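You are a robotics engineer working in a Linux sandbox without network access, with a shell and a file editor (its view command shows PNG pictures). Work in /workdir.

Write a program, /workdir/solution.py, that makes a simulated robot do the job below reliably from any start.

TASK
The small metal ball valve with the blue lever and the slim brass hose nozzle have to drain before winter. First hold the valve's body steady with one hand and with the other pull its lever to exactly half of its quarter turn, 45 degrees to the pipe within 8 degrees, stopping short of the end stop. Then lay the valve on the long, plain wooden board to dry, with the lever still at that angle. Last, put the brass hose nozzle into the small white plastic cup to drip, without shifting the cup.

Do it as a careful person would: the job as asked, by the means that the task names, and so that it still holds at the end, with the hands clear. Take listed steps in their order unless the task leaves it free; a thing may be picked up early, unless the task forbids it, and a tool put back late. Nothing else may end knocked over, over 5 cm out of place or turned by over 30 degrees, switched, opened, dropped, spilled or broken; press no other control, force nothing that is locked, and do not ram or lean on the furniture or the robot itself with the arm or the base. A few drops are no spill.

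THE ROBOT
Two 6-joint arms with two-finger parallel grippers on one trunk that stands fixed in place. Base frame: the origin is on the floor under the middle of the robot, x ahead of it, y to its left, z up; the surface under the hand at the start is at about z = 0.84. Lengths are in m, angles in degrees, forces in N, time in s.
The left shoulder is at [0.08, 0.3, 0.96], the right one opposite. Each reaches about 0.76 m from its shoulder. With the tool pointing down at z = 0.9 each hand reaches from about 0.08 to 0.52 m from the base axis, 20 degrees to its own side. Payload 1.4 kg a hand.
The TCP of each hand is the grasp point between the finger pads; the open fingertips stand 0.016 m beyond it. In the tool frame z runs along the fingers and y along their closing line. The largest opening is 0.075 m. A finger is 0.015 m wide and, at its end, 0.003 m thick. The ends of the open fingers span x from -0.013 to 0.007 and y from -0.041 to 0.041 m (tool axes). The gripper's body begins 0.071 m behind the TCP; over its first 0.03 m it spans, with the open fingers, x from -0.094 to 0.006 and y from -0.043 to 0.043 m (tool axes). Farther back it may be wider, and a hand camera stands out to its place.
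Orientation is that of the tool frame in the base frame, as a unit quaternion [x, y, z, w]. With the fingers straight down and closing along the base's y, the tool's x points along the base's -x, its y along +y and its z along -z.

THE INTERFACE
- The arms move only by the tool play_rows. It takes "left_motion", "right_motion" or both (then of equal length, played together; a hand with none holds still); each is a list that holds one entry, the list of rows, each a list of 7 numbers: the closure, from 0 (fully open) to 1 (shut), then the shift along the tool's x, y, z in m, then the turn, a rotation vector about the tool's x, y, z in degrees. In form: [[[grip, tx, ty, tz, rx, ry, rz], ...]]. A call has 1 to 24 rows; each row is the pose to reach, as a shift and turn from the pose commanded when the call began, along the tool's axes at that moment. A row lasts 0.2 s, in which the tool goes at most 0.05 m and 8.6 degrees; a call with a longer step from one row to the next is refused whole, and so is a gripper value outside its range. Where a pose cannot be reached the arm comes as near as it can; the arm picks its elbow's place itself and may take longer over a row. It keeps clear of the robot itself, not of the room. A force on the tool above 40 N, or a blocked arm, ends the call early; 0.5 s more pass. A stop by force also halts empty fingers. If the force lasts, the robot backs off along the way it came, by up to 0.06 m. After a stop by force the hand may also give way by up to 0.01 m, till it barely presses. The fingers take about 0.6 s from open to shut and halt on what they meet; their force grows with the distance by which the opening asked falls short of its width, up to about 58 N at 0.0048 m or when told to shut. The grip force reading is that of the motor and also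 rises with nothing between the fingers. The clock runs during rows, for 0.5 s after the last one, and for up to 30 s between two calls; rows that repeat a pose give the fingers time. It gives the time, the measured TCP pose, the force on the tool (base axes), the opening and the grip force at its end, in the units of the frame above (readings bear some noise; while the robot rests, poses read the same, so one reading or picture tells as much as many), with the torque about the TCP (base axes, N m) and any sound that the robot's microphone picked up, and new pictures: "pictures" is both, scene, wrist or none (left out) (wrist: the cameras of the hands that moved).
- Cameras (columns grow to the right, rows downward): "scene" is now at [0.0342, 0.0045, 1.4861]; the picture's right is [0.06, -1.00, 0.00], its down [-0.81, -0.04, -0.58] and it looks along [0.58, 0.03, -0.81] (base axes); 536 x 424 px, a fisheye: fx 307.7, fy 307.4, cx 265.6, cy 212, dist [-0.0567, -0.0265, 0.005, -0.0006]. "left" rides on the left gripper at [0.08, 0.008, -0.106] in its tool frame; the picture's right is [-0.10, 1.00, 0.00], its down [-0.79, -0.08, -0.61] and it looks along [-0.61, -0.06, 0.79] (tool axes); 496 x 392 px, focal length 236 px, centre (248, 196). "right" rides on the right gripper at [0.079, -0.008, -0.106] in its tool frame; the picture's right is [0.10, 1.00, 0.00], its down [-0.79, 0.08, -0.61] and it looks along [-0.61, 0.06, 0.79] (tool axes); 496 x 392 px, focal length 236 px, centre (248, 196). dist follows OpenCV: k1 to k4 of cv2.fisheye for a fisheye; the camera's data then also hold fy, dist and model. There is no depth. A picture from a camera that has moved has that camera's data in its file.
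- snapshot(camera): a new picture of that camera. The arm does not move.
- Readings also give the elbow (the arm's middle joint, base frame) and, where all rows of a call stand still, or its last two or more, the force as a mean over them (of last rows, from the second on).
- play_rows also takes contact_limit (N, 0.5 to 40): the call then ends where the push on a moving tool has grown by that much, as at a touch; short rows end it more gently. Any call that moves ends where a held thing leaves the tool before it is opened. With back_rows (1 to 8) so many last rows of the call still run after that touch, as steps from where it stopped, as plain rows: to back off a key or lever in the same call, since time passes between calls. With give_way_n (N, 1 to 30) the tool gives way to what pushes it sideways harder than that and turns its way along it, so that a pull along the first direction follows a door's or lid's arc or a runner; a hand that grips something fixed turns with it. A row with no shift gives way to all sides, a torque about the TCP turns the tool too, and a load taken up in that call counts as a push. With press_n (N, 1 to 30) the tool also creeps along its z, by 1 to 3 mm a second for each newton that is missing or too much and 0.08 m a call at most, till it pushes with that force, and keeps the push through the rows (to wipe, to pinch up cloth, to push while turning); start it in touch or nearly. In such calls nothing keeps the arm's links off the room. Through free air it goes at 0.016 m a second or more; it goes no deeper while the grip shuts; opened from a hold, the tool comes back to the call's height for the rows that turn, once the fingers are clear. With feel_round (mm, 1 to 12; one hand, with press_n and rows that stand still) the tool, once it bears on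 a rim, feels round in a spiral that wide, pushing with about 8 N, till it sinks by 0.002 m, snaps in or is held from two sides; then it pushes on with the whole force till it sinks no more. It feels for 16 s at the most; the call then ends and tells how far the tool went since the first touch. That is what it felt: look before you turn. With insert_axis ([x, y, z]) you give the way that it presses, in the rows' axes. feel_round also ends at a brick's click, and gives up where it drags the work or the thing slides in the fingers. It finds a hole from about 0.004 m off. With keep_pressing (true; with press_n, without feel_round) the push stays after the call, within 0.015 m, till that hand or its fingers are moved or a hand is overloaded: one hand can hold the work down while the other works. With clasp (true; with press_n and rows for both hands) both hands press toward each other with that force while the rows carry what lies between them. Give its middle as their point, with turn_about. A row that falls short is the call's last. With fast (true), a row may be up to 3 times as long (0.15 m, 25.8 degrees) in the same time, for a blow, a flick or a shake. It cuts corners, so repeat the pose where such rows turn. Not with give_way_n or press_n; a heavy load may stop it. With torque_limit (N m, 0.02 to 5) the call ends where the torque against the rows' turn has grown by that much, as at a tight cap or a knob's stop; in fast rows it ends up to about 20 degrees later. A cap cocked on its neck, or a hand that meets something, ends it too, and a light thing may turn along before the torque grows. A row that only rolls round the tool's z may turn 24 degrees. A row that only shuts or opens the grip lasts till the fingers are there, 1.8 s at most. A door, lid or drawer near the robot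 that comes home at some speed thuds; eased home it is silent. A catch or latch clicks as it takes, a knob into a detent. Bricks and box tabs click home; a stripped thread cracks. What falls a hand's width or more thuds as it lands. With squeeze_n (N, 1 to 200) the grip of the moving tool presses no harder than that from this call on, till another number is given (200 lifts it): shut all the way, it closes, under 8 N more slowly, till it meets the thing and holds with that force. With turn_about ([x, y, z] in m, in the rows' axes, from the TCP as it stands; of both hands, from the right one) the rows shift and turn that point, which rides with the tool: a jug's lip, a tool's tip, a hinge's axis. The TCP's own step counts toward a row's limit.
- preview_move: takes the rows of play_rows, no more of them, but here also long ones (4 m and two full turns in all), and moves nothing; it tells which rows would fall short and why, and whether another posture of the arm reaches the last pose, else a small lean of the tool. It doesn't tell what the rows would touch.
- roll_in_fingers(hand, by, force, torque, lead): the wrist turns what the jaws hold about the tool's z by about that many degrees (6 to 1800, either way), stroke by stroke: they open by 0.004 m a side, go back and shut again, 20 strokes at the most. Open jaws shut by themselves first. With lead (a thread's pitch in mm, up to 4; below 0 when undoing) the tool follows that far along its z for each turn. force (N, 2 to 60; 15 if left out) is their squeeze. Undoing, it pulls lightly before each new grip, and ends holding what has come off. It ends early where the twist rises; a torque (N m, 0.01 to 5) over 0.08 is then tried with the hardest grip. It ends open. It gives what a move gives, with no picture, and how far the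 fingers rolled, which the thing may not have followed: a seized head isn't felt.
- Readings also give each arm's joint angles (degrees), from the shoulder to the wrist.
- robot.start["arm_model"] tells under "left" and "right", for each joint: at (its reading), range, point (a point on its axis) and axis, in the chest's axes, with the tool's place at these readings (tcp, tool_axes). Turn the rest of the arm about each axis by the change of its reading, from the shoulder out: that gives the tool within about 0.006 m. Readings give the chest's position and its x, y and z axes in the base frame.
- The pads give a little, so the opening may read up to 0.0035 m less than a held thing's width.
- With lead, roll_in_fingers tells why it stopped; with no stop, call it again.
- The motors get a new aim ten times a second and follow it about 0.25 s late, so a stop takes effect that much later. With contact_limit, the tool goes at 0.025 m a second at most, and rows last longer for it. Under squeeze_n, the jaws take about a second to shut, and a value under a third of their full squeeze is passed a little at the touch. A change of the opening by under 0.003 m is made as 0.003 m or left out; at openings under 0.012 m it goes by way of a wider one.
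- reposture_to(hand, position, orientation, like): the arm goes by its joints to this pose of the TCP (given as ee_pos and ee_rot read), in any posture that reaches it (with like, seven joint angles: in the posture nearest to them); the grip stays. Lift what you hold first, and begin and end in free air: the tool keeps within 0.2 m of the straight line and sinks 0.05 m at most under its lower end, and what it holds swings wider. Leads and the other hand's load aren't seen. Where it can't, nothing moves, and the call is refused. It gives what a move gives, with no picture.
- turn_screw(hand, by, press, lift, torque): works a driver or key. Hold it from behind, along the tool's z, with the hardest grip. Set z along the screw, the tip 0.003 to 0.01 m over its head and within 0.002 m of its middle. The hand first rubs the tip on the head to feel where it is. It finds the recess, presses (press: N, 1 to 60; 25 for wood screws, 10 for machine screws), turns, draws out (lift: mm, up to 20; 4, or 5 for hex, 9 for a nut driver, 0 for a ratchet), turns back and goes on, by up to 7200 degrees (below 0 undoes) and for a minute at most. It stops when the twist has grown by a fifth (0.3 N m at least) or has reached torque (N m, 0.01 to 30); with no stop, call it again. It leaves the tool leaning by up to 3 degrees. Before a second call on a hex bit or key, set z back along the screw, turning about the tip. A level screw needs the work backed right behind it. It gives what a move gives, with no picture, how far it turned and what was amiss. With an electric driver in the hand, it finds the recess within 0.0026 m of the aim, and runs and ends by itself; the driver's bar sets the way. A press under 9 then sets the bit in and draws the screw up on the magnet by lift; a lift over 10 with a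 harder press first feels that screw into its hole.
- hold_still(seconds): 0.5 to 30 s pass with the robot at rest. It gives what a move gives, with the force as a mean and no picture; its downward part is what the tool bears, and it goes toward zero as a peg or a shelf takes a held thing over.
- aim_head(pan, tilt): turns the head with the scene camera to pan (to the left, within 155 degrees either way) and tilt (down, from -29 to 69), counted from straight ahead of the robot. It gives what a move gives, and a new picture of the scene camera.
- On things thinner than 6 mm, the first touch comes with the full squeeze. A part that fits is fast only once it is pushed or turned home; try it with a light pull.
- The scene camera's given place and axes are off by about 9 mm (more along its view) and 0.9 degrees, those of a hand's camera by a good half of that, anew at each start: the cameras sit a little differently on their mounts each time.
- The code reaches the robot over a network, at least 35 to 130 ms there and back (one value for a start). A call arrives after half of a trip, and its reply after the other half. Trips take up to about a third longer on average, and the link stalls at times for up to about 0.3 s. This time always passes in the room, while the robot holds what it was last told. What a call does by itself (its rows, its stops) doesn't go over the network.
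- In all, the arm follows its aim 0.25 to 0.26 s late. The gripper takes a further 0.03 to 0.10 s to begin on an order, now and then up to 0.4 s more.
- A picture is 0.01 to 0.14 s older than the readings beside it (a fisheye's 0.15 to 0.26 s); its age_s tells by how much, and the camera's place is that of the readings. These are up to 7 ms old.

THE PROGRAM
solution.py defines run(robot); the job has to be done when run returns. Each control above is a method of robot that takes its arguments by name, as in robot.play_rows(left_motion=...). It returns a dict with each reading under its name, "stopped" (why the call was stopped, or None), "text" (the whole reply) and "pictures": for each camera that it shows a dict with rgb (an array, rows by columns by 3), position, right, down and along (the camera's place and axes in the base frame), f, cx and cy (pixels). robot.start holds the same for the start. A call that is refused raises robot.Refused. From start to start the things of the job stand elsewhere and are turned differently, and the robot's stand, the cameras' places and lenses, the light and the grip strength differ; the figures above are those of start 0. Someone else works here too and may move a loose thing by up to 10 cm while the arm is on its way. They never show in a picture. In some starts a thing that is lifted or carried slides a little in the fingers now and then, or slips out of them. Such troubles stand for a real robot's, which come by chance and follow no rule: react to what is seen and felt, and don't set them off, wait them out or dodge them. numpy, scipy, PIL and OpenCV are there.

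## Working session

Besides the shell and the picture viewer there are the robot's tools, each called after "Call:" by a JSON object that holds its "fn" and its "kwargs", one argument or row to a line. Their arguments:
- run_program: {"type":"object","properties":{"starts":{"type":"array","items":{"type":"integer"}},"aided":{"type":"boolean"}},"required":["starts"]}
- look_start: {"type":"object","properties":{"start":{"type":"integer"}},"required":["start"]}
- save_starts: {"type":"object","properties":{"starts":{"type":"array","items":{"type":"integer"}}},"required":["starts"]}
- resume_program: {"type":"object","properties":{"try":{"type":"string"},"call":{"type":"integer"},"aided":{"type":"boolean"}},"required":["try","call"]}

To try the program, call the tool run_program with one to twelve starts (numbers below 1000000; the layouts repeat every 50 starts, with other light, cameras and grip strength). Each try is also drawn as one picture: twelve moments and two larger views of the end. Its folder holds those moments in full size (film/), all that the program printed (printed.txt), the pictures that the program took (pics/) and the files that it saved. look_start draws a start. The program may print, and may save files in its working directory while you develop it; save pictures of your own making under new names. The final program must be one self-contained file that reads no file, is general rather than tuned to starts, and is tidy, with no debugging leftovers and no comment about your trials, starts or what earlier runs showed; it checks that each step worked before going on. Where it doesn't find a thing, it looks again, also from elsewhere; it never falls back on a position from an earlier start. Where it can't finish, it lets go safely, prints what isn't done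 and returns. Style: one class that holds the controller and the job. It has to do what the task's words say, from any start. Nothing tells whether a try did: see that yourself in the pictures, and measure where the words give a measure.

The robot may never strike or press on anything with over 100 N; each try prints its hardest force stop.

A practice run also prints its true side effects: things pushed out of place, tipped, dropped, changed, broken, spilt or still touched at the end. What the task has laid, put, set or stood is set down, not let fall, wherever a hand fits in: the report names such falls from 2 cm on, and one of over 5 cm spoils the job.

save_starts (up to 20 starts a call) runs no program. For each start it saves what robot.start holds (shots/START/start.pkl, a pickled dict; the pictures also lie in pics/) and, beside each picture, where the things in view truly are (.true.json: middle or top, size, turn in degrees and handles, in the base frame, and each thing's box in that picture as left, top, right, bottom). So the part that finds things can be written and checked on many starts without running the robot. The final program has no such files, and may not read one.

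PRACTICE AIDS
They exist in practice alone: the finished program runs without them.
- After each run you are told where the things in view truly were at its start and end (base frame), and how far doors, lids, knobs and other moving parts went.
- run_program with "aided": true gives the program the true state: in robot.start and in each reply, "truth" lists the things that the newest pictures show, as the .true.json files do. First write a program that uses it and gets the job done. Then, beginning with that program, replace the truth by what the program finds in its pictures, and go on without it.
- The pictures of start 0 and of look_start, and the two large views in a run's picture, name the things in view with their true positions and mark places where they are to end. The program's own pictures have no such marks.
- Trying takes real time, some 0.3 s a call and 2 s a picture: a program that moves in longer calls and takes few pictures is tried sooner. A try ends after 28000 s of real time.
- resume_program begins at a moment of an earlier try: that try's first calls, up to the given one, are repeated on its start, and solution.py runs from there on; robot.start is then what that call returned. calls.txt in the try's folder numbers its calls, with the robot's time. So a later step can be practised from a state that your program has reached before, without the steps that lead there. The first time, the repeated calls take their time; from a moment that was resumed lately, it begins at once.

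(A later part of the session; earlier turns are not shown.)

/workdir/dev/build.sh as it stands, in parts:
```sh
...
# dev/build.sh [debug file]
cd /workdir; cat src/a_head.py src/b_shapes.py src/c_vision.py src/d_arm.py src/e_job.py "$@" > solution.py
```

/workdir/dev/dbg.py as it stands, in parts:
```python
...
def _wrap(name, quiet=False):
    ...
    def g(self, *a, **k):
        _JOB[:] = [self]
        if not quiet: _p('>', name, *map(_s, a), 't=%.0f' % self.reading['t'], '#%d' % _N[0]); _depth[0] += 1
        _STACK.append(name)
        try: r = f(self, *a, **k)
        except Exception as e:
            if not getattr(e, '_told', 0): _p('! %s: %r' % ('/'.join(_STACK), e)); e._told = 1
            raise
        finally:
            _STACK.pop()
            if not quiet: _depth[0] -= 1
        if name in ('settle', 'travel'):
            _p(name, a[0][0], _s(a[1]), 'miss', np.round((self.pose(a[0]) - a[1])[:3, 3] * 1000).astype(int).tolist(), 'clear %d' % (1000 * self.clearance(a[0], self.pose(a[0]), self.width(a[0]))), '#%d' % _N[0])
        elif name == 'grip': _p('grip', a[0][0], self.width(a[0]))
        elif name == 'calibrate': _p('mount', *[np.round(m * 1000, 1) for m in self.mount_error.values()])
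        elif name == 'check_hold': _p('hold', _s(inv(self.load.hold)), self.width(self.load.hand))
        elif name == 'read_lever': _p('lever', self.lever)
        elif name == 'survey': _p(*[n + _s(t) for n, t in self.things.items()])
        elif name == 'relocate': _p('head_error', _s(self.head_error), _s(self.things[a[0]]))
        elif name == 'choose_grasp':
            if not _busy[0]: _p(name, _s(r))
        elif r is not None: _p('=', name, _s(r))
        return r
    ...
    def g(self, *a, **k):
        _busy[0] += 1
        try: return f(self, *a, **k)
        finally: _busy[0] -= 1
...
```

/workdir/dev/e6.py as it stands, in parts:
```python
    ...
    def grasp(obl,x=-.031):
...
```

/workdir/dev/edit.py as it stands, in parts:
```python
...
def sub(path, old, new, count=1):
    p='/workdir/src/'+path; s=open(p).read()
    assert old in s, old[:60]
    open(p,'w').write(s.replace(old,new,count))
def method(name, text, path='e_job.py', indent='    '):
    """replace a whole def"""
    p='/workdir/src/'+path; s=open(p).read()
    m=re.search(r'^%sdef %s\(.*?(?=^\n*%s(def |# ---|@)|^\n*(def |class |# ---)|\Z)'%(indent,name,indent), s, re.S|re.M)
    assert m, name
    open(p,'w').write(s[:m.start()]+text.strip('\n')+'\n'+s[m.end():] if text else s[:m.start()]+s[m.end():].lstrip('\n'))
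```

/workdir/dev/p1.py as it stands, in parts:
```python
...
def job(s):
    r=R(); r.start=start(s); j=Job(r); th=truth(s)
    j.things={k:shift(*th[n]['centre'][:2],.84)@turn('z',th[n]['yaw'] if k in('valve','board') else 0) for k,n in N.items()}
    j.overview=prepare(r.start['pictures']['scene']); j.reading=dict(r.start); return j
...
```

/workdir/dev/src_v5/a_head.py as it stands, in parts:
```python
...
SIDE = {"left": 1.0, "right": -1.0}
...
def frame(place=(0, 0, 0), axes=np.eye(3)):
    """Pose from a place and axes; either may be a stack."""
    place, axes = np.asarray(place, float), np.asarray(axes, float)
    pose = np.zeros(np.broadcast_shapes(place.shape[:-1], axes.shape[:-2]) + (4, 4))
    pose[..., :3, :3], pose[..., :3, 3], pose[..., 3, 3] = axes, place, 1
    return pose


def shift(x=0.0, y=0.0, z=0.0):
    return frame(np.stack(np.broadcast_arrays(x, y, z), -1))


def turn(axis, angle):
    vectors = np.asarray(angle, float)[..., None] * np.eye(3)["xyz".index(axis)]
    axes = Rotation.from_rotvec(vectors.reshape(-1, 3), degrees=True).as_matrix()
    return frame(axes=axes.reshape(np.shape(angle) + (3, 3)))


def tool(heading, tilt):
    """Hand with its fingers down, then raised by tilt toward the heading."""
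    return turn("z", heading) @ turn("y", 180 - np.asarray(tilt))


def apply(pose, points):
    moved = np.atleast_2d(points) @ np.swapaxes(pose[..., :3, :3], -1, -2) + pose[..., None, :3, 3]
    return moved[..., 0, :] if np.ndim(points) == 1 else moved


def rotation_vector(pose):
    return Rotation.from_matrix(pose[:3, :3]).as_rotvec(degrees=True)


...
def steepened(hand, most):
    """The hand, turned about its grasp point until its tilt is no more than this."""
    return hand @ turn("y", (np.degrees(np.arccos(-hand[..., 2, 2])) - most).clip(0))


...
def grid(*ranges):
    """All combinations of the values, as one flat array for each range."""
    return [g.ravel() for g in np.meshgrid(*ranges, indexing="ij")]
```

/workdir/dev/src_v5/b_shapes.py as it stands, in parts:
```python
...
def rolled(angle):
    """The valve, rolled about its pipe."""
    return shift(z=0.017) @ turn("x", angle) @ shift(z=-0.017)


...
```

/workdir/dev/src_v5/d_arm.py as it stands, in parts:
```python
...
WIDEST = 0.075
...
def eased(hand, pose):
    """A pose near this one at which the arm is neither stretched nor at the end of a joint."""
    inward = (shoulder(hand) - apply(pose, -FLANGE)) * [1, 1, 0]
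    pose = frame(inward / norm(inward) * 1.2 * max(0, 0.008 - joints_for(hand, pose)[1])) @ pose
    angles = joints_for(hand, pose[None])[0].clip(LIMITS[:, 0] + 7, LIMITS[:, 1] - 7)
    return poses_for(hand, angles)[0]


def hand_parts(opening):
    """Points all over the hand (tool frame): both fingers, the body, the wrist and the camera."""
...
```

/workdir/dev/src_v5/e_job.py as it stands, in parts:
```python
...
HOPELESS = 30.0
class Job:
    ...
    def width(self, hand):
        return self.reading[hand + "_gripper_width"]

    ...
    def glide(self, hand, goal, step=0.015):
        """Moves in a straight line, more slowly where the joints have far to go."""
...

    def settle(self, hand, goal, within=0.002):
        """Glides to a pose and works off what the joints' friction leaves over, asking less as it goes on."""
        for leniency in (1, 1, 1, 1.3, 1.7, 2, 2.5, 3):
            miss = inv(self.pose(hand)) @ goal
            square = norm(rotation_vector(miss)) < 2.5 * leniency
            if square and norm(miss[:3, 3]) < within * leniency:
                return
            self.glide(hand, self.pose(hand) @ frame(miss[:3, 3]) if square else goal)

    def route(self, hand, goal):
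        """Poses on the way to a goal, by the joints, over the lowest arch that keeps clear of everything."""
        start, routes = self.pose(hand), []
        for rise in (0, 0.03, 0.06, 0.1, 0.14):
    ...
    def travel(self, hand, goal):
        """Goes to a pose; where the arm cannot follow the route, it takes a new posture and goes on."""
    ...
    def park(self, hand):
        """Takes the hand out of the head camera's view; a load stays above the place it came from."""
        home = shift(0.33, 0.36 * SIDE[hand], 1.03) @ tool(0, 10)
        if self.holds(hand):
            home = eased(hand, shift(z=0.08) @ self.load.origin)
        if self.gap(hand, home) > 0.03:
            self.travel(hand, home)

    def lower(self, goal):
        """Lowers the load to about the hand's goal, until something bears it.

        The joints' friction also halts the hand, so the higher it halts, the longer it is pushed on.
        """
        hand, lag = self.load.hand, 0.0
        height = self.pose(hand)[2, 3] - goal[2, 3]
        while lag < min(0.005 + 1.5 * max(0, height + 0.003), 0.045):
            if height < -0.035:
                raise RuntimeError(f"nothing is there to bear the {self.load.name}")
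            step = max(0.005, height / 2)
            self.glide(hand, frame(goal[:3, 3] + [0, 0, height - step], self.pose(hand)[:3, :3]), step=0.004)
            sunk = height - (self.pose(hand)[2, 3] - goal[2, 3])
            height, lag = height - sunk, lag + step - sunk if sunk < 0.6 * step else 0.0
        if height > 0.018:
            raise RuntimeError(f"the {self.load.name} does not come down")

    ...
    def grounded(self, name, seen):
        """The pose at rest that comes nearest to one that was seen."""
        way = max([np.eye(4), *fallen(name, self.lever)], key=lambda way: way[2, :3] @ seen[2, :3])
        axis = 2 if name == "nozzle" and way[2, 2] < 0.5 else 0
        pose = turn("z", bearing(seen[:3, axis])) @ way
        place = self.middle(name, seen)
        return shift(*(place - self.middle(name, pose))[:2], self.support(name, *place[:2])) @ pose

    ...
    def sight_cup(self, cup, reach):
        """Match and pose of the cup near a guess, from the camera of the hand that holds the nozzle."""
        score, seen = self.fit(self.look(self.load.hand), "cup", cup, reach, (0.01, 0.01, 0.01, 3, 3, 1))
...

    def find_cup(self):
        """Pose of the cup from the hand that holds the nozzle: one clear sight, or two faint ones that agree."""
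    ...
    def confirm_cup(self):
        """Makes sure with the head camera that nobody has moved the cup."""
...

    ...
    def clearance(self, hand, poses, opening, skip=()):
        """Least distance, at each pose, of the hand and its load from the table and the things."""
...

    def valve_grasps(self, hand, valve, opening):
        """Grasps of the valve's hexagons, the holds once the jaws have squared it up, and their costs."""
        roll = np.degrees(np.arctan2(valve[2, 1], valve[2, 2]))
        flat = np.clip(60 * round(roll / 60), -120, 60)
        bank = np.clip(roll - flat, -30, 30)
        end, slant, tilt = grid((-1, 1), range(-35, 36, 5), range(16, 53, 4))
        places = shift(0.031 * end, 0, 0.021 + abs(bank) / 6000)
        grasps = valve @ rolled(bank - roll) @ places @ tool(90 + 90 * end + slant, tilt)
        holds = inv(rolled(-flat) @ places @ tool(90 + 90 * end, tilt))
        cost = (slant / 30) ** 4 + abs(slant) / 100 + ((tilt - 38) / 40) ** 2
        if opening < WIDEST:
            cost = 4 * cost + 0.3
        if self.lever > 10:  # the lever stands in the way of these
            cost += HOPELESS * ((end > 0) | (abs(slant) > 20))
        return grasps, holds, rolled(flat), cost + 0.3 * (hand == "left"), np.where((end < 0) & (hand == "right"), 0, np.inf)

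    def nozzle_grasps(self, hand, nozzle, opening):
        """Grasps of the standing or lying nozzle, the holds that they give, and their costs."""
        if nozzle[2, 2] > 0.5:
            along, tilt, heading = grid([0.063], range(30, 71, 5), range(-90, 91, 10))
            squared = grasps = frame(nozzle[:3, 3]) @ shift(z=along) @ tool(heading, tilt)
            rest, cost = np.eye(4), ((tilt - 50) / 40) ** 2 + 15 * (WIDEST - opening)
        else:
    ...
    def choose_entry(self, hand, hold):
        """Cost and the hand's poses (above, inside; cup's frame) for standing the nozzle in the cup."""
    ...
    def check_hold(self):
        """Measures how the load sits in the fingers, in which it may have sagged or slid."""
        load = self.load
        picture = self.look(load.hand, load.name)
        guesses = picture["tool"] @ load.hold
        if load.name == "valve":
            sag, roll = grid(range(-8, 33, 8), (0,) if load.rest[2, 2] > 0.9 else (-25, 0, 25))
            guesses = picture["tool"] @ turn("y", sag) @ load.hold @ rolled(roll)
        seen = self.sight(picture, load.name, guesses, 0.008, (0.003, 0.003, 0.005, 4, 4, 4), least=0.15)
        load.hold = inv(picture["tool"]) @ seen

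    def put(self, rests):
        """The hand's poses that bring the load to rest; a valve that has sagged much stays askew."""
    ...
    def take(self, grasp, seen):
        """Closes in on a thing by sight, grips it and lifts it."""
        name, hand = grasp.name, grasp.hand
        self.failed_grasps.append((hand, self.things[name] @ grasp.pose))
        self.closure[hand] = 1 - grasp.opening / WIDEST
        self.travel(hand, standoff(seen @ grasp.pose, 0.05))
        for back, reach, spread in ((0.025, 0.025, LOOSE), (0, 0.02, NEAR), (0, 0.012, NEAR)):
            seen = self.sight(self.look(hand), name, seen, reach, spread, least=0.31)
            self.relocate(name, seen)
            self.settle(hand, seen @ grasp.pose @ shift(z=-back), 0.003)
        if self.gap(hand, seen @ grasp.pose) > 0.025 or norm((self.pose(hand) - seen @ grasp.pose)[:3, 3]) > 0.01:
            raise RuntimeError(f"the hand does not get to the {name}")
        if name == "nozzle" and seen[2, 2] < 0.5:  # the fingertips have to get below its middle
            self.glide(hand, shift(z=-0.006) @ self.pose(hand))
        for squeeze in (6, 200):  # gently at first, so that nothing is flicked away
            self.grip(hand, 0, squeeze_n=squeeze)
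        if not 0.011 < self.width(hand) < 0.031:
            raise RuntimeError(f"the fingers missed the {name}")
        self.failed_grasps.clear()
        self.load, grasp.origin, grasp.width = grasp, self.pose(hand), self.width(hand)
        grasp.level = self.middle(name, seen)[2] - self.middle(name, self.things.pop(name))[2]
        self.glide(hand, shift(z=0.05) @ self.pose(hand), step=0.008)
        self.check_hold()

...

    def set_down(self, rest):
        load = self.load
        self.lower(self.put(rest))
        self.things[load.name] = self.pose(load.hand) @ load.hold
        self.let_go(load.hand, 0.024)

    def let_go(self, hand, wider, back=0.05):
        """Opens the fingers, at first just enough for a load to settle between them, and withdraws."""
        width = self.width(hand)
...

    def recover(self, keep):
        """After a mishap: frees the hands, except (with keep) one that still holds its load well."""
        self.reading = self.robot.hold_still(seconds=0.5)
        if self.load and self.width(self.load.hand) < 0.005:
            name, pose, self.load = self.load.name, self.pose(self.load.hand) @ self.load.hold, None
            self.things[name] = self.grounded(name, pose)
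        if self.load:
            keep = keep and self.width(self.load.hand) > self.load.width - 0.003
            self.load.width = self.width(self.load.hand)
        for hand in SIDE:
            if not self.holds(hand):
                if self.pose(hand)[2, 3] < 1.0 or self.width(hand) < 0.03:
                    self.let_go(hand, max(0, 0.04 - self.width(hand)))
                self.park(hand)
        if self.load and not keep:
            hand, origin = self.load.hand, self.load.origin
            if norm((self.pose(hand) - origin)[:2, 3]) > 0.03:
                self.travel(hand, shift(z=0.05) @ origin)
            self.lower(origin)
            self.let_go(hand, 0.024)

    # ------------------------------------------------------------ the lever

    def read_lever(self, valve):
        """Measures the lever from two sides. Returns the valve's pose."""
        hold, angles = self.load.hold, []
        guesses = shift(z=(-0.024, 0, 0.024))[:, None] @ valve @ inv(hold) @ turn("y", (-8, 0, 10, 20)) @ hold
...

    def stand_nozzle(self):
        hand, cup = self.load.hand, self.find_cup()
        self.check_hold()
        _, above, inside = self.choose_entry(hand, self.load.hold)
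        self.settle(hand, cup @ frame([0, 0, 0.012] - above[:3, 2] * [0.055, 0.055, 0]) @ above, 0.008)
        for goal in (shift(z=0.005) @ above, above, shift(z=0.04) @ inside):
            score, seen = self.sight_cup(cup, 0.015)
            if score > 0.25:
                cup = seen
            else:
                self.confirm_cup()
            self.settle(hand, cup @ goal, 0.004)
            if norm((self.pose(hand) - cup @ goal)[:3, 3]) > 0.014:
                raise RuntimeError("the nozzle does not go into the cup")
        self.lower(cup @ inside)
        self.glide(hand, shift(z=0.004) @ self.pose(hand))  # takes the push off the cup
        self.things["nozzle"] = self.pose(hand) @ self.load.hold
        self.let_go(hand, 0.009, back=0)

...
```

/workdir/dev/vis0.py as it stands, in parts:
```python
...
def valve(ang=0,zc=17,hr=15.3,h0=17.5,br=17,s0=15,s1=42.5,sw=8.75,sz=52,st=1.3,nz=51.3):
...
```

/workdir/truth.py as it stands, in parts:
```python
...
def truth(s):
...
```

```bash
cd /workdir; ls runs | tail -20; sed -n 1,260p runs/035_start63/log.txt | cut -c1-170 | grep -v '^ *\. \[' | sed -n 20,220p
```

```text
033_start17
033_start18
033_start19
033_start21
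033_start23
033_start24
034_start14
034_start32
034_start40
034_start51
034_start63
034_start69
034_start70
034_start72
035_start25
035_start37
035_start45
035_start48
035_start63
035_start64
  board[454 97 840|135 0 0] valve[664 3 840|-93 0 0] nozzle[700 76 840|0 0 0] cup[691 189 840|0 0 0]
  > pick valve t=16 #14
    choose_grasp <valve right c9.11 o75 - [31 0 21|-35 52 180]>
    travel r [620 -80 939|-128 52 -180] miss [-5, -1, 3] clear 64 #15
    fit4 valve 0.62 [680 14 849|-98 1 0] d [17, 11, 9]
    = find [680 14 849|-98 1 0]
    head_error [-0.017, -0.011, 0.0] [680 14 840|-98 0 0]
    choose_grasp <valve right c14.01 o75 - [31 0 21|-35 52 180]>
    = choose_nudge (17.151 arr)
    > take <valve right c14.01 o75 - [31 0 21|-35 52 180]> [680 14 849|-98 1 0] t=28 #16
      travel r [649 -45 915|-133 53 180] miss [1, 1, 3] clear 33 #17
      fit5 valve 0.62 [680 16 849|-99 2 1] d [-1, 1, 0]
      head_error [-0.016, -0.012, 0.0] [680 15 840|-99 0 0]
      settle r [661 -30 884|-134 54 179] miss [-1, -2, -1] clear 15 #19
      fit6 valve 0.62 [677 14 850|-99 2 0] d [-3, -2, 1]
      head_error [-0.013, -0.01, 0.0] [677 13 840|-99 0 0]
      settle r [672 -17 870|-135 53 179] miss [0, 1, -1] clear 4 #25
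      fit7 valve 0.48 [679 15 850|-100 1 1] d [1, 1, 0]
      head_error [-0.015, -0.011, 0.0] [678 14 840|-100 0 0]
      settle r [673 -16 870|-134 54 -180] miss [-1, 0, -1] clear 5 #26
         TRUE ball valve ([0.684, 0.012, 0.862], -103.0, 0)
      grip r 0.0346
         TRUE ball valve ([0.7, 0.01, 0.863], -131.0, 1)
      grip r 0.0256
         TRUE ball valve ([0.686, 0.004, 0.885], -131.0, 5)
      fit8 valve 0.37 [688 9 874|-133 -3 -2] d [8, 8, 12]
      hold [42 0 17|0 53 -180] 0.0256
  = choose_spot [425 -120 840|130 0 0]
  ~ STOP stopped in row 7 (right hand): the held thing left the tool; the commanded pose is now the measured one
     TRUE ball valve ([0.576, -0.029, 0.856], -139.0, 105)
  ! drain_valve/travel: RuntimeError('the valve slipped')
> recover t=54 #31
  grip r 0.0401
  travel r [330 -360 1030|180 10 180] miss [3, -3, 4] clear 176 #35
> drain_valve t=63 #35
  > survey board valve nozzle cup t=63 #35
    fit9 board 0.69 [468 107 840|135 0 0] d [38, 27, 0]
    fit10 board 0.69 [468 107 840|135 0 0] d [0, 0, 0]
    fit11 valve 0.14 [560 -213 840|180 0 0] d [-30, 27, 0]
    fit12 valve 0.43 [591 -40 862|-140 0 105] d [-9, -27, 0]
    fit13 nozzle 0.64 [708 86 840|0 0 0] d [38, 165, 0]
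    fit14 cup 0.66 [706 199 841|0 0 0] d [36, 39, 1]
    fit15 cup 0.69 [706 199 840|30 0 0] d [1, -1, 0]
    > inspect valve [658 -1 840|-138 0 0] t=64 #37
      travel r [532 -26 963|-56 -24 -158] miss [-4, -4, 1] clear 72 #39
      fit16 valve 0.59 [590 -37 869|-140 3 105] d [5, -3, -7]
      travel r [330 -360 1030|180 10 180] miss [6, 1, -2] clear 170 #42
    = inspect True
  board[468 107 840|135 0 0] nozzle[708 85 840|0 0 0] cup[706 199 840|30 0 0] valve[590 -37 861|-140 0 105]
  > pick valve t=98 #42
    choose_grasp <valve right c3.82 o52 - [31 9 19|-35 9 102]>
    travel r [492 -46 950|-121 31 -144] miss [-4, -3, 3] clear 70 #43
    fit17 valve 0.61 [590 -40 872|-142 4 106] d [2, -2, 10]
    = find [590 -40 872|-142 4 106]
    head_error [-0.016, -0.009, 0.0] [591 -39 861|-142 0 105]
    choose_grasp <valve right c3.85 o52 - [31 9 19|-35 9 102]>
    > take <valve right c3.85 o52 - [31 9 19|-35 9 102]> [590 -40 872|-142 4 106] t=102 #44
      travel r [515 -45 920|-120 34 -141] miss [2, 6, 7] clear 35 #45
      fit18 valve 0.59 [589 -43 872|-143 5 107] d [-1, -3, -1]
      head_error [-0.016, -0.006, 0.0] [590 -42 861|-143 0 105]
      settle r [533 -46 888|-121 34 -140] miss [0, -2, -2] clear 0 #48
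      fit19 valve 0.52 [587 -41 872|-142 5 106] d [-3, 1, 1]
      head_error [-0.013, -0.007, 0.0] [587 -41 861|-142 0 105]
         TRUE ball valve ([0.577, -0.027, 0.856], -142.0, 111)
         TRUE ball valve ([0.579, -0.026, 0.856], -144.0, 111)
      settle r [549 -44 872|-120 35 -141] miss [1, 1, 3] clear -12 #52
      fit20 valve 0.47 [588 -40 872|-146 0 109] d [2, 2, -1]
      head_error [-0.015, -0.009, 0.0] [588 -40 861|-146 0 105]
         TRUE ball valve ([0.58, -0.025, 0.856], -146.0, 111)
      settle r [550 -39 874|-125 30 -141] miss [1, 0, 1] clear -12 #54
         TRUE ball valve ([0.58, -0.027, 0.856], -145.0, 103)
      grip r 0.0283
         TRUE ball valve ([0.579, -0.026, 0.857], -142.0, 93)
      grip r 0.0256
         TRUE ball valve ([0.566, -0.032, 0.864], -141.0, 92)
      fit21 valve 0.56 [580 -45 871|-145 -6 92] d [0, 0, -2]
      hold [32 10 22|-32 17 117] 0.0256
  = choose_spot [464 -207 848|-80 0 60]
     TRUE ball valve ([0.452, -0.208, 0.92], -80.0, 63)
  travel r [456 -241 922|-80 36 -178] miss [4, 1, 2] clear 57 #59
  fit22 valve 0.66 [471 -206 911|-81 5 65] d [1, 2, -1]
  hold [28 8 21|-28 15 115] 0.0256
     TRUE ball valve ([0.448, -0.209, 0.904], -79.0, 59)
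  settle r [455 -238 905|-81 32 178] miss [0, 0, 6] clear 46 #61
  > set_down [464 -207 848|-80 0 60] t=128 #61
    > lower [455 -238 875|-81 32 178] t=128 #61
         TRUE ball valve ([0.45, -0.209, 0.89], -79.0, 60)
         TRUE ball valve ([0.447, -0.209, 0.877], -79.0, 59)
         TRUE ball valve ([0.448, -0.209, 0.874], -79.0, 59)
         TRUE ball valve ([0.447, -0.209, 0.868], -79.0, 59)
         TRUE ball valve ([0.448, -0.209, 0.863], -79.0, 59)
         TRUE ball valve ([0.448, -0.209, 0.862], -79.0, 59)
         TRUE ball valve ([0.448, -0.209, 0.862], -79.0, 60)
       TRUE ball valve ([0.442, -0.211, 0.857], -69.0, 92)
    grip r 0.0314
       TRUE ball valve ([0.438, -0.213, 0.856], -68.0, 105)
    grip r 0.0494
  > survey valve t=142 #71
    travel r [330 -360 1030|180 10 180] miss [3, -1, 1] clear 173 #72
    fit23 valve 0.13 [532 -246 840|-88 0 0] d [22, -6, 0]
    fit24 valve 0.41 [370 -204 861|-89 0 -105] d [37, 36, 0]
    > inspect valve [466 -207 852|-80 1 62] t=148 #74
      travel r [391 -195 972|-66 -18 -178] miss [0, -3, 1] clear 77 #76
      fit25 valve 0.64 [460 -202 866|-69 2 108] d [50, -5, 3]
      travel r [330 -360 1030|180 10 180] miss [4, 1, -2] clear 156 #79
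    = inspect True
  board[469 106 840|135 0 0] nozzle[708 84 840|0 0 0] cup[707 197 840|30 0 0] valve[460 -202 861|-69 0 105]
  > pick valve t=176 #79
    choose_grasp <valve right c0.70 o52 D [-31 9 19|-149 8 -103]>
    travel r [380 -151 953|94 27 146] miss [1, 0, 3] clear 69 #80
    fit26 valve 0.59 [463 -206 866|-70 1 104] d [2, -4, 5]
    = find [463 -206 866|-70 1 104]
    head_error [-0.018, -0.006, 0.0] [462 -206 861|-70 0 105]
    choose_grasp <valve right c0.69 o52 D [-31 9 19|-149 8 -103]>
    > take <valve right c0.69 o52 D [-31 9 19|-149 8 -103]> [463 -206 866|-70 1 104] t=181 #81
      travel r [405 -167 923|93 26 147] miss [0, 1, 7] clear 37 #82
      fit27 valve 0.61 [460 -205 867|-70 2 104] d [-3, 0, 2]
      head_error [-0.015, -0.006, 0.0] [459 -205 861|-70 0 105]
      settle r [415 -175 891|94 26 147] miss [1, 1, 0] clear 0 #84
      fit28 valve 0.53 [458 -205 867|-69 1 104] d [-2, 0, 0]
      head_error [-0.013, -0.006, 0.0] [458 -205 861|-69 0 105]
      settle r [427 -184 872|94 26 147] miss [-1, 1, 2] clear -10 #86
      fit29 valve 0.51 [457 -205 867|-69 2 106] d [-1, 1, 0]
      head_error [-0.012, -0.006, 0.0] [457 -205 861|-69 0 105]
      settle r [426 -183 871|93 26 146] miss [0, 1, 2] clear -11 #87
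         TRUE ball valve ([0.438, -0.213, 0.856], -68.0, 104)
      grip r 0.0291
         TRUE ball valve ([0.437, -0.213, 0.856], -68.0, 103)
      grip r 0.0283
         TRUE ball valve ([0.426, -0.217, 0.885], -68.0, 99)
      fit30 valve 0.39 [453 -203 884|-57 20 111] d [3, 1, -2]
      hold [-37 12 19|-126 8 -93] 0.0283
  > set_lever t=192 #91
    > present_valve t=192 #91
      = choose_posture [568 107 1010|101 2 -83]
         TRUE ball valve ([0.611, -0.05, 1.007], 0.0, 78)
         TRUE ball valve ([0.69, 0.114, 1.023], 116.0, 42)
      ~ STOP stopped in row 17 (right hand): the arm was blocked (forearm on something outside); the commanded pose is now the measured one
         TRUE ball valve ([0.548, 0.098, 1.066], 106.0, 110)
      ! drain_valve/set_lever/present_valve/travel: RuntimeError('a move was stopped: stopped in row 17 (right hand): the arm was blocked (forearm on something outside); 
> recover t=208 #94
     TRUE ball valve ([0.72, 0.09, 1.023], 98.0, 41)
  > reposture right [710 64 1025|-26 43 -70] t=214 #96
       TRUE ball valve ([0.721, 0.091, 1.0], 95.0, 39)
     TRUE ball valve ([0.564, -0.094, 0.934], -23.0, 89)
     TRUE ball valve ([0.437, -0.208, 0.895], -61.0, 91)
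  travel r [428 -184 920|93 26 146] miss [-4, 3, -4] clear 25 #99
  > lower [428 -184 870|93 26 146] t=223 #99
       TRUE ball valve ([0.442, -0.208, 0.871], -60.0, 92)
       TRUE ball valve ([0.445, -0.208, 0.864], -59.0, 93)
       TRUE ball valve ([0.448, -0.209, 0.864], -59.0, 94)
       TRUE ball valve ([0.451, -0.21, 0.863], -59.0, 96)
       TRUE ball valve ([0.451, -0.21, 0.862], -59.0, 97)
       TRUE ball valve ([0.45, -0.21, 0.862], -59.0, 99)
       TRUE ball valve ([0.45, -0.21, 0.862], -59.0, 100)
     TRUE ball valve ([0.446, -0.208, 0.856], -55.0, 99)
  grip r 0.031
     TRUE ball valve ([0.445, -0.209, 0.856], -55.0, 105)
  grip r 0.0496
     TRUE ball valve ([0.444, -0.209, 0.856], -54.0, 105)
> drain_valve t=237 #109
  > survey board valve nozzle cup t=237 #109
    travel r [330 -360 1030|180 10 180] miss [-1, 1, 2] clear 175 #110
    fit31 board 0.68 [466 103 839|135 0 0] d [36, 23, -1]
    fit32 board 0.68 [466 103 839|135 0 0] d [0, 0, -1]
    fit33 valve 0.13 [529 -248 840|-88 0 0] d [19, -8, 0]
    fit34 valve 0.39 [456 -197 862|-55 0 105] d [13, 33, 0]
    fit35 nozzle 0.63 [705 81 840|0 0 0] d [35, 81, 0]
    fit36 cup 0.66 [703 194 840|0 0 0] d [33, 34, 0]
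    fit37 cup 0.69 [703 194 840|30 0 0] d [0, 0, 0]
    fit38 valve 0.11 [557 -215 840|-178 0 0] d [-33, 25, 0]
    > inspect valve None t=264 #116
      travel r [432 -202 972|-66 -18 -178] miss [-3, -1, 1] clear 79 #118
      fit39 valve 0.63 [464 -193 865|-55 0 108] d [16, 8, 3]
      travel r [330 -360 1030|180 10 180] miss [8, 1, 0] clear 172 #121
    = inspect True
  board[466 103 840|135 0 0] nozzle[705 81 840|0 0 0] cup[703 194 840|30 0 0] valve[465 -193 861|-55 0 105]
  > pick valve t=281 #121
    choose_grasp <valve right c0.58 o52 D [-31 9 19|-141 10 -102]>
    travel r [372 -153 947|102 34 143] miss [0, 0, 2] clear 67 #122
    fit40 valve 0.56 [464 -194 870|-55 1 107] d [-1, -1, 8]
    = find [464 -194 870|-55 1 107]
    head_error [-0.011, -0.005, 0.0] [464 -194 861|-55 0 105]
    choose_grasp <valve right c0.58 o52 D [-31 9 19|-141 10 -102]>
    > take <valve right c0.58 o52 D [-31 9 19|-141 10 -102]> [464 -194 870|-55 1 107] t=286 #123
      travel r [394 -167 921|101 32 141] miss [1, 1, 7] clear 36 #124
      fit41 valve 0.56 [462 -196 870|-55 1 107] d [-2, -2, 0]
      head_error [-0.009, -0.003, 0.0] [462 -196 861|-55 0 105]
      settle r [410 -176 890|101 32 141] miss [0, 0, -1] clear 0 #126
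      fit42 valve 0.47 [460 -196 870|-55 1 107] d [-2, 0, 0]
      head_error [-0.007, -0.003, 0.0] [460 -196 861|-55 0 105]
      settle r [425 -183 873|101 32 141] miss [0, 1, 2] clear -11 #128
      fit43 valve 0.46 [459 -196 869|-55 2 107] d [0, 0, -1]
      head_error [-0.006, -0.003, 0.0] [459 -196 861|-55 0 105]
      settle r [424 -183 873|102 32 142] miss [0, 1, 3] clear -12 #129
         TRUE ball valve ([0.446, -0.208, 0.856], -52.0, 96)
      grip r 0.0266
         TRUE ball valve ([0.447, -0.208, 0.857], -53.0, 91)
      grip r 0.0255
         TRUE ball valve ([0.432, -0.214, 0.883], -53.0, 86)
      fit44 valve 0.39 [451 -192 880|-45 17 90] d [1, 4, -5]
```

```bash
cd /workdir; grep -n 'stand_nozzle' runs/035_start25/log.txt | head; awk '/> stand_nozzle/{f=1} f' runs/035_start25/log.txt | cut -c1-190 | head -90
```

```text
152:  > stand_nozzle t=155 #98
189:      ! drain_nozzle/stand_nozzle/lower: RuntimeError('the nozzle does not come down')
  > stand_nozzle t=155 #98
       TRUE hose nozzle ([0.622, 0.259, 0.976], -140.0, 26)
    travel l [633 258 1001|171 42 -179] miss [0, -1, 4] clear 79 #99
    fit29 cup 0.61 [711 192 863|30 -3 -4] d [2, 4, 23]
    = find_cup [706 194 863|0 0 0]
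    fit30 nozzle 0.47 [609 260 950|21 19 10] d [0, 0, 0]
    hold [2 -1 61|152 64 -178] 0.0165
       TRUE hose nozzle ([0.659, 0.212, 0.982], -141.0, 6)
    settle l [660 203 1021|172 64 -178] miss [-1, 5, -2] clear 52 #102
       TRUE hose nozzle ([0.659, 0.212, 0.981], -141.0, 6)
    fit31 cup 0.53 [707 184 864|0 -4 -3] d [-2, -8, 1]
       TRUE hose nozzle ([0.703, 0.192, 0.994], -142.0, 5)
       TRUE hose nozzle ([0.705, 0.191, 0.982], -142.0, 5)
       TRUE hose nozzle ([0.705, 0.191, 0.974], -142.0, 5)
    settle l [704 187 1015|172 64 -178] miss [0, -1, -4] clear 44 #106
    fit32 cup 0.37 [704 167 878|0 4 1] d [4, -21, 14]
       TRUE hose nozzle ([0.711, 0.172, 0.987], -142.0, 5)
    settle l [710 166 1024|172 64 -178] miss [0, 1, -1] clear 57 #108
    fit33 cup 0.22 [701 174 887|0 5 0] d [-3, 8, 9]
    > confirm_cup t=169 #109
      fit34 cup 0.65 [706 190 840|0 0 0] d [36, 30, 0]
      fit35 cup 0.65 [705 189 841|42 0 0] d [-1, 0, 1]
       TRUE hose nozzle ([0.714, 0.171, 0.951], -142.0, 5)
       TRUE hose nozzle ([0.717, 0.17, 0.949], -142.0, 4)
       TRUE mixing cup ([0.702, 0.194, 0.874], 103.0, 2)
       TRUE hose nozzle ([0.71, 0.17, 0.95], -142.0, 5)
       TRUE mixing cup ([0.699, 0.194, 0.873], 102.0, 0)
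    settle l [710 166 983|172 64 -178] miss [0, 0, 2] clear 19 #113
    > lower [710 166 943|172 64 -178] t=173 #113
      . [715.6, 163.8, 985.8]
         TRUE hose nozzle ([0.717, 0.167, 0.949], -142.0, 5)
         TRUE mixing cup ([0.703, 0.193, 0.876], 102.0, 6)
      . [716.0, 164.0, 985.1]
         TRUE hose nozzle ([0.719, 0.166, 0.949], -143.0, 5)
         TRUE mixing cup ([0.703, 0.192, 0.877], 102.0, 7)
      . [714.6, 164.2, 984.5]
         TRUE mixing cup ([0.703, 0.192, 0.877], 102.0, 8)
      ! drain_nozzle/stand_nozzle/lower: RuntimeError('the nozzle does not come down')
> recover t=178 #116
> drain_nozzle t=180 #117
  > survey nozzle cup t=180 #117
    ~ STOP stopped in row 5 (left hand): the force on the tool passed its limit at 95 N (the readings are from after the stop); the commanded pose is now the measured one
       TRUE hose nozzle ([0.709, 0.15, 0.9], -149.0, 15)
       TRUE mixing cup ([0.701, 0.167, 0.873], 95.0, 0)
    ! drain_nozzle/survey/travel: RuntimeError('a move was stopped: stopped in row 5 (left hand): the force on the tool passed its limit at 95 N (the readings are from after the stop); the c
> recover t=181 #118
     TRUE hose nozzle ([0.709, 0.15, 0.899], -149.0, 15)
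     TRUE mixing cup ([0.701, 0.168, 0.873], 95.0, 0)
     TRUE hose nozzle ([0.726, 0.1, 0.927], -162.0, 10)
     TRUE mixing cup ([0.712, 0.117, 0.873], 101.0, 0)
  travel l [728 87 972|153 72 -177] miss [-4, 6, -6] clear 43 #120
  > lower [728 87 922|153 72 -177] t=184 #120
    . [726.0, 86.4, 943.1]
       TRUE hose nozzle ([0.728, 0.094, 0.904], -162.0, 11)
       TRUE mixing cup ([0.715, 0.111, 0.873], 102.0, 0)
    . [728.5, 85.8, 937.7]
       TRUE hose nozzle ([0.73, 0.093, 0.899], -162.0, 10)
       TRUE mixing cup ([0.717, 0.109, 0.873], 105.0, 0)
    . [731.4, 85.5, 937.0]
       TRUE hose nozzle ([0.734, 0.092, 0.898], -162.0, 10)
       TRUE mixing cup ([0.718, 0.106, 0.873], 110.0, 0)
    . [733.7, 85.0, 936.7]
       TRUE hose nozzle ([0.737, 0.091, 0.897], -162.0, 8)
       TRUE mixing cup ([0.721, 0.105, 0.873], 110.0, 1)
    . [730.0, 86.7, 936.3]
       TRUE hose nozzle ([0.734, 0.091, 0.897], -163.0, 7)
       TRUE mixing cup ([0.719, 0.105, 0.873], 110.0, 0)
    . [727.9, 86.9, 935.9]
       TRUE hose nozzle ([0.733, 0.091, 0.897], -163.0, 6)
       TRUE mixing cup ([0.718, 0.106, 0.873], 110.0, 0)
  ~ left hand out of reach, approached as far as the arm can: row 1 (row 1: the arm can't take that pose from this posture; short by 0.0 m and 5.0 degrees
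     TRUE hose nozzle ([0.731, 0.093, 0.887], -170.0, 0)
     TRUE mixing cup ([0.72, 0.105, 0.873], 110.0, 0)
  grip l 0.0211
     TRUE hose nozzle ([0.732, 0.093, 0.887], -170.0, 0)
  grip l 0.0402
     TRUE hose nozzle ([0.695, 0.104, 0.886], -157.0, 0)
     TRUE mixing cup ([0.681, 0.113, 0.873], 123.0, 0)
> drain_nozzle t=197 #129
  > nozzle_in_cup t=197 #129
    > survey cup t=197 #129
      travel l [330 360 1030|180 10 180] miss [2, 1, 4] clear 176 #130
      fit36 cup 0.49 [688 106 841|0 0 0] d [18, 26, 1]
      fit37 cup 0.54 [688 106 840|30 0 0] d [-18, -83, 0]
    board[479 91 840|-4 0 0] cup[688 106 840|30 0 0] valve[481 99 860|-4 0 0]
  = nozzle_in_cup True
```

```bash
cd /workdir; cat > /tmp/e1.py <<'EOF'
import sys; sys.path.insert(0,'dev')
from edit import *
sub('a_head.py', '''    return hand @ turn("y", (np.degrees(np.arccos(-hand[..., 2, 2])) - most).clip(0))''',
 '''    return hand @ turn("y", (np.degrees(np.arctan2(-hand[..., 2, 0], -hand[..., 2, 2])) - most).clip(0))''')
method('settle', '''
    def settle(self, hand, goal, within=0.002):
        """Glides to a pose and works off what the joints' friction leaves over, asking less as it goes on."""
        push = np.zeros(3)
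        for leniency in (1, 1, 1, 1.3, 1.7, 2, 2.5, 3):
            miss = inv(self.pose(hand)) @ goal
            square = norm(rotation_vector(miss)) < 2.5 * leniency
            if (square and norm(miss[:3, 3]) < within * leniency) or norm(push) > 0.045:
                return
            self.glide(hand, self.pose(hand) @ frame(miss[:3, 3]) if square else goal)
            push += (goal - self.pose(hand))[:3, 3]
''')
method('lower', '''
    def lower(self, goal):
        """Lowers the load until something bears it. Returns whether that is about at the hand's goal.

        The joints' friction also halts the hand, so the higher it halts, the longer it is pushed on.
        """
        hand, lag = self.load.hand, 0.0
        height = self.pose(hand)[2, 3] - goal[2, 3]
        while lag < min(0.005 + 1.5 * max(0, height + 0.003), 0.04) and height > -0.035:
            step = max(0.005, height / 2)
            self.glide(hand, frame(goal[:3, 3] + [0, 0, height - step], self.pose(hand)[:3, :3]), step=0.004)
            sunk = height - (self.pose(hand)[2, 3] - goal[2, 3])
            height, lag = height - sunk, lag + step - sunk if sunk < 0.6 * step else 0.0
        self.glide(hand, shift(z=0.7 * lag) @ self.pose(hand))  # takes the push off again
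        return -0.035 < height < 0.018
''')
method('valve_grasps', '''
    def valve_grasps(self, hand, valve, opening):
        """Grasps of the valve's hexagons, the holds once the jaws have squared it up, and their costs.

        One that lies on its side is taken with the hand leaning over, and only to be stood up again.
        """
        roll = np.degrees(np.arctan2(valve[2, 1], valve[2, 2]))
        fall = np.sign(roll) * (abs(roll) > 40)
        bank = fall * np.clip(abs(roll) - 60, 0, 38)
        end, slant, tilt = grid((-1, 1), range(-35, 36, 5), range(16, 53, 4))
        places = shift(0.031 * end, 0, 0.021 + abs(bank) / 6000)
        grasps = valve @ rolled(bank - roll) @ places @ tool(90 + 90 * end + slant, tilt)
        holds = inv(rolled(-60 * fall) @ places @ tool(90 + 90 * end, tilt))
        cost = (slant / 30) ** 4 + abs(slant) / 100 + ((tilt - 38 + 14 * abs(fall)) / 40) ** 2
        if opening < WIDEST:
            cost = 4 * cost + 0.3
        cost += 0.3 * (hand == "left") + 2 * abs(fall) * (end > 0)
        if self.lever > 10:  # the lever stands in the way of these
            cost += HOPELESS * ((end > 0) | (abs(slant) > 20))
        direct = (end < 0) & (hand == "right") & (fall == 0)
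        return grasps, holds, rolled(15 * fall), cost, np.where(direct, 0, np.inf)
''')
sub('e_job.py', "(0,) if load.rest[2, 2] > 0.9 else (-25, 0, 25))", "(0,) if load.rest[2, 2] > 0.99 else (-25, 0, 25))")
method('set_down', '''
    def set_down(self, rest):
        load = self.load
        if not self.lower(self.put(rest)):
            raise RuntimeError(f"the {load.name} does not come to rest")
        self.things[load.name] = self.pose(load.hand) @ load.hold
        self.let_go(load.hand, 0.024)
''')
method('recover', '''
    def recover(self, keep):
        """After a mishap: frees the hands, except (with keep) one that still holds its load well."""
        self.reading, load = self.robot.hold_still(seconds=0.5), self.load
        if load:
            width, load.width = load.width, self.width(load.hand)
            if load.width < 0.005:
                self.things[load.name], self.load = self.grounded(load.name, self.pose(load.hand) @ load.hold), None
        for hand in SIDE:
            if not self.holds(hand):
                if self.pose(hand)[2, 3] < 1.0 or self.width(hand) < 0.03:
                    self.let_go(hand, max(0, 0.04 - self.width(hand)))
                self.park(hand)
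        if not self.load:
            return
        hand, pose = load.hand, self.pose(load.hand)
        load.loose |= load.width < width - 0.003  # it hangs by a thinner part
        if not load.loose:
            self.settle(hand, eased(hand, shift(z=max(0.03, 1 - pose[2, 3])) @ pose), 0.008)
        if load.loose or not keep:
            if self.pose(hand)[2, 3] > load.origin[2, 3] + 0.06:
                self.travel(hand, shift(z=0.05) @ load.origin)
            self.lower(frame([*self.pose(hand)[:2, 3], load.origin[2, 3] + 0.015 * load.loose]))
            self.things[load.name] = self.grounded(load.name, self.pose(hand) @ load.hold)
            self.let_go(hand, 0.024)
''')
sub('e_job.py', "self.load, grasp.origin, grasp.width = grasp, self.pose(hand), self.width(hand)", "self.load, grasp.origin, grasp.width, grasp.loose = grasp, self.pose(hand), self.width(hand), False")
method('stand_nozzle', '''
    def stand_nozzle(self):
        hand, cup = self.load.hand, self.find_cup()
        self.check_hold()
        _, above, inside = self.choose_entry(hand, self.load.hold)
        self.settle(hand, cup @ frame([0, 0, 0.012] - above[:3, 2] * [0.055, 0.055, 0]) @ above, 0.008)
        score, seen = self.sight_cup(cup, 0.015)
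        if score > 0.3:
            cup = seen
        self.settle(hand, shift(z=0.005) @ cup @ above, 0.004)
        self.confirm_cup()
        halfway = shift(z=0.04) @ cup @ inside
        self.settle(hand, halfway, 0.004)
        if norm((self.pose(hand) - halfway)[:3, 3]) > 0.014 or not self.lower(cup @ inside):
            raise RuntimeError("the nozzle does not go into the cup")
        self.things["nozzle"] = self.pose(hand) @ self.load.hold
        self.let_go(hand, 0.009, back=0)
''')
EOF
python3 /tmp/e1.py; cat dev/p1.py; sed -i "s/elif name == 'grip': _p('grip', a\[0\]\[0\], self.width(a\[0\]))/elif name == 'grip': _p('grip', a[0][0], self.width(a[0]), self.reading[a[0] + '_gripper_force'])/" dev/dbg.py; awk '/> stand_nozzle/{f=1} f' runs/035_start48/log.txt | cut -c1-190 | grep -v TRUE | head -40
```

```text
import sys,time; sys.path.insert(0,'/workdir')
from truth import *
for f in ('a_head','b_shapes','c_vision','d_arm','e_job'): exec(open(f'/workdir/src/{f}.py').read())
N={'valve':'ball valve','nozzle':'hose nozzle','cup':'mixing cup','board':'oak shelf board'}
class R: pass
def job(s):
    r=R(); r.start=start(s); j=Job(r); th=truth(s)
    j.things={k:shift(*th[n]['centre'][:2],.84)@turn('z',th[n]['yaw'] if k in('valve','board') else 0) for k,n in N.items()}
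    j.overview=prepare(r.start['pictures']['scene']); j.reading=dict(r.start); return j
def desc(j,o):
    g=j.things[o.name]@o.pose; z=g[:3,2]
    return f"{o.cost:.1f} {o.hand[0]} {'D' if o.direct else '-'} h{bearing(z):.0f} t{np.degrees(np.arccos(-z[2])):.0f} o{o.opening*1000:.0f} cl{j.clearance(o.hand,g,o.opening,(o.name,))*1000:.0f}"
def hold(j,o):
    j.reading[o.hand+'_ee_pos']=(j.things[o.name]@o.pose)[:3,3]; j.reading[o.hand+"_gripper_width"]=.025; j.load=o; o.level=0; del j.things[o.name]
def plan(j,name):
    out=''; j.detour=3
    for k in range(4):
        o=j.choose_grasp(name,j.things[name]); out+=desc(j,o); hold(j,o)
        if o.direct: break
        j.detour+=3; sp=j.choose_spot(); j.things[name]=j.grounded(name,sp); j.load=None; out+=f" >{sp[0,3]:.2f},{sp[1,3]:.2f}> "
    if name=='valve' and o.direct:
        H=j.choose_posture(); out+=f" H{H[:3,3].round(2).tolist()}{Rotation.from_matrix(H[:3,:3]).as_euler('ZYX',degrees=True).round().astype(int).tolist()}".replace(', ',',')
        j.things['valve']=j.choose_rest(); j.entry_costs.clear()
    elif o.direct: out+=f" e{j.choose_entry(o.hand,o.hold)[0]:.1f}"
    j.load=None
    return out
if __name__=='__main__':
  for s in map(int,sys.argv[1:]):
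    j=job(s); t0=time.time(); out=f'{s:2d} '+plan(j,'valve')+' | '; keep=dict(j.things); out+=plan(j,'nozzle')+f' {time.time()-t0:.0f}s'
    t0=time.time(); j.things=keep; j.things['nozzle']=keep['nozzle']@turn('z',s*77)@fallen('nozzle',0)[0]
    print(out,'\n     lying:',plan(j,'nozzle'),f'{time.time()-t0:.0f}s',flush=True)
  > stand_nozzle t=233 #138
    travel r [538 56 1003|-160 48 -180] miss [3, 0, -12] clear 26 #139
    fit51 cup 0.50 [601 137 843|-30 -2 -1] d [-23, -8, 3]
    = find_cup [600 138 843|0 0 0]
    fit52 nozzle 0.54 [519 46 930|-2 23 -11] d [0, 0, -1]
    hold [-3 -2 64|-163 72 177] 0.0146
    settle r [543 117 1004|-164 77 176] miss [0, 0, 0] clear 49 #144
    fit53 cup 0.20 [605 140 846|0 11 -3] d [11, 4, 3]
    > confirm_cup t=242 #145
      fit54 cup 0.35 [332 -60 840|0 0 0] d [-18, 20, 0]
      fit55 cup 0.28 [544 216 840|-6 0 0] d [-79, 70, 0]
    settle r [594 135 997|-164 77 176] miss [0, 0, 0] clear 27 #148
    fit56 cup 0.11 [606 135 858|0 -4 2] d [4, -4, 16]
    > confirm_cup t=246 #149
      fit57 cup 0.35 [332 -60 840|0 0 0] d [-18, 20, 0]
      fit58 cup 0.30 [642 46 840|-42 0 0] d [18, -100, 0]
    settle r [594 135 992|-164 77 176] miss [0, 1, 3] clear 26 #151
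    fit59 cup 0.16 [605 147 846|0 10 -5] d [11, 12, 2]
    > confirm_cup t=248 #152
      fit60 cup 0.35 [332 -60 840|0 0 0] d [-18, 20, 0]
      fit61 cup 0.33 [641 46 840|-42 0 0] d [17, -100, 0]
    settle r [596 136 952|-163 74 177] miss [0, 0, -2] clear -15 #154
    > lower [596 136 912|-163 74 177] t=251 #154
      . [596.8, 137.0, 934.7]
      . [597.0, 136.7, 927.5]
      . [597.2, 136.7, 928.6]
      . [597.5, 138.2, 930.1]
      ~ STOP stopped in row 3 (right hand): the arm was blocked (hand on something outside); the commanded pose is now the measured one
      . [595.5, 138.0, 934.1]
      ! drain_nozzle/stand_nozzle/lower: RuntimeError('a move was stopped: stopped in row 3 (right hand): the arm was blocked (hand on something outside); the commanded pose is now the measu
> recover t=258 #159
  travel r [712 -33 950|-155 63 -174] miss [-5, -2, -9] clear 24 #161
  > lower [712 -33 900|-155 63 -174] t=264 #161
    . [712.4, -32.6, 919.9]
    . [715.1, -31.8, 915.8]
    . [716.6, -30.7, 907.4]
    . [715.3, -31.0, 907.3]
    . [714.0, -30.9, 907.7]
    . [713.5, -32.1, 907.3]
    . [713.0, -32.3, 907.3]
```

```bash
cd /workdir; grep -n 'board\[' runs/035_start48/log.txt | tail -4 | cut -c1-200; grep -n 'choose_grasp' runs/035_start48/log.txt | cut -c1-150; cat > /tmp/t.py <<'EOF'
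import sys; sys.path.insert(0,'/workdir/dev')
from p1 import *
j=job(48); print({k:np.round(v[:3,3]*1000) for k,v in j.things.items()})
hold=inv(frame([-.003,-.002,.064],Rotation.from_euler('ZYX',[-163,72,177],degrees=True).as_matrix()))
del j.things['valve']; del j.things['nozzle']
c,a,i=j.choose_entry('right',hold); g=frame(j.things['cup'][:3,3])@i
print(c, Rotation.from_matrix(g[:3,:3]).as_euler('ZYX',degrees=True), g[:3,3], j.clearance('right',g,.02,('cup','nozzle')), [apply(g,p)[:,2].min() for p in hand_parts(.02)])
EOF
python3 /tmp/t.py; ls runs/035_start48 runs/035_start48/film | head -30
```

```text
306:    board[511 -32 840|98 0 0] cup[624 146 840|-30 0 0] valve[513 -24 860|85 0 0]
312:  board[511 -32 840|98 0 0] cup[624 145 840|-30 0 0] valve[513 -24 860|85 0 0] nozzle[714 -33 840|0 0 0]
369:  board[497 -32 840|98 0 0] cup[610 146 840|-30 0 0] valve[499 -23 860|85 0 0] nozzle[606 -26 840|0 0 0]
442:    board[487 -43 840|98 0 0] cup[602 134 840|-30 0 0] valve[489 -35 860|85 0 0] nozzle[606 132 857|20 1 3]
22:    choose_grasp <valve right c1.16 o75 D [-31 0 21|-155 36 -180]>
27:    choose_grasp <valve right c1.54 o75 D [-31 0 21|-155 40 180]>
59:    choose_grasp <valve right c0.07 o75 D [-31 0 21|-180 36 -180]>
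64:    choose_grasp <valve right c0.06 o75 D [-31 0 21|180 36 180]>
164:    choose_grasp <nozzle left c0.78 o75 D [0 0 63|140 65 180]>
170:    choose_grasp <nozzle left c2.62 o75 D [0 0 63|150 65 180]>
205:    choose_grasp <nozzle right c2.52 o75 D [0 0 63|-150 60 -180]>
211:    choose_grasp <nozzle right c3.29 o75 D [0 0 63|-160 65 -180]>
314:    choose_grasp <nozzle right c4.35 o75 - [0 0 63|-160 65 -180]>
320:    choose_grasp <nozzle right c4.83 o75 - [0 0 63|-160 65 180]>
371:    choose_grasp <nozzle left c0.01 o75 D [0 0 63|130 50 180]>
376:    choose_grasp <nozzle left c0.00 o75 D [0 0 63|130 50 180]>
{'valve': array([ 619., -191.,  840.]), 'nozzle': array([690., -27., 840.]), 'cup': array([600., 141., 840.]), 'board': array([490., -40., 840.])}
4.395213203208756 [-163.15408256   72.          177.        ] [0.59699463 0.13900807 0.909     ] 0.0010019266478542288 [np.float64(0.8975668354277107), np.float64(0.8971948633301041), np.float64(0.9255971928069338), np.float64(0.9548234937498793), np.float64(0.8434721182131935)]
runs/035_start48:
calls.txt
film
film.png
log.txt
pics
printed.txt
rec.pkl
solution.py

runs/035_start48/film:
00_0s.png
01_32s.png
02_55s.png
03_124s.png
04_166s.png
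05_184s.png
06_210s.png
07_264s.png
08_287s.png
09_337s.png
10_374s.png
11_393s.png
```

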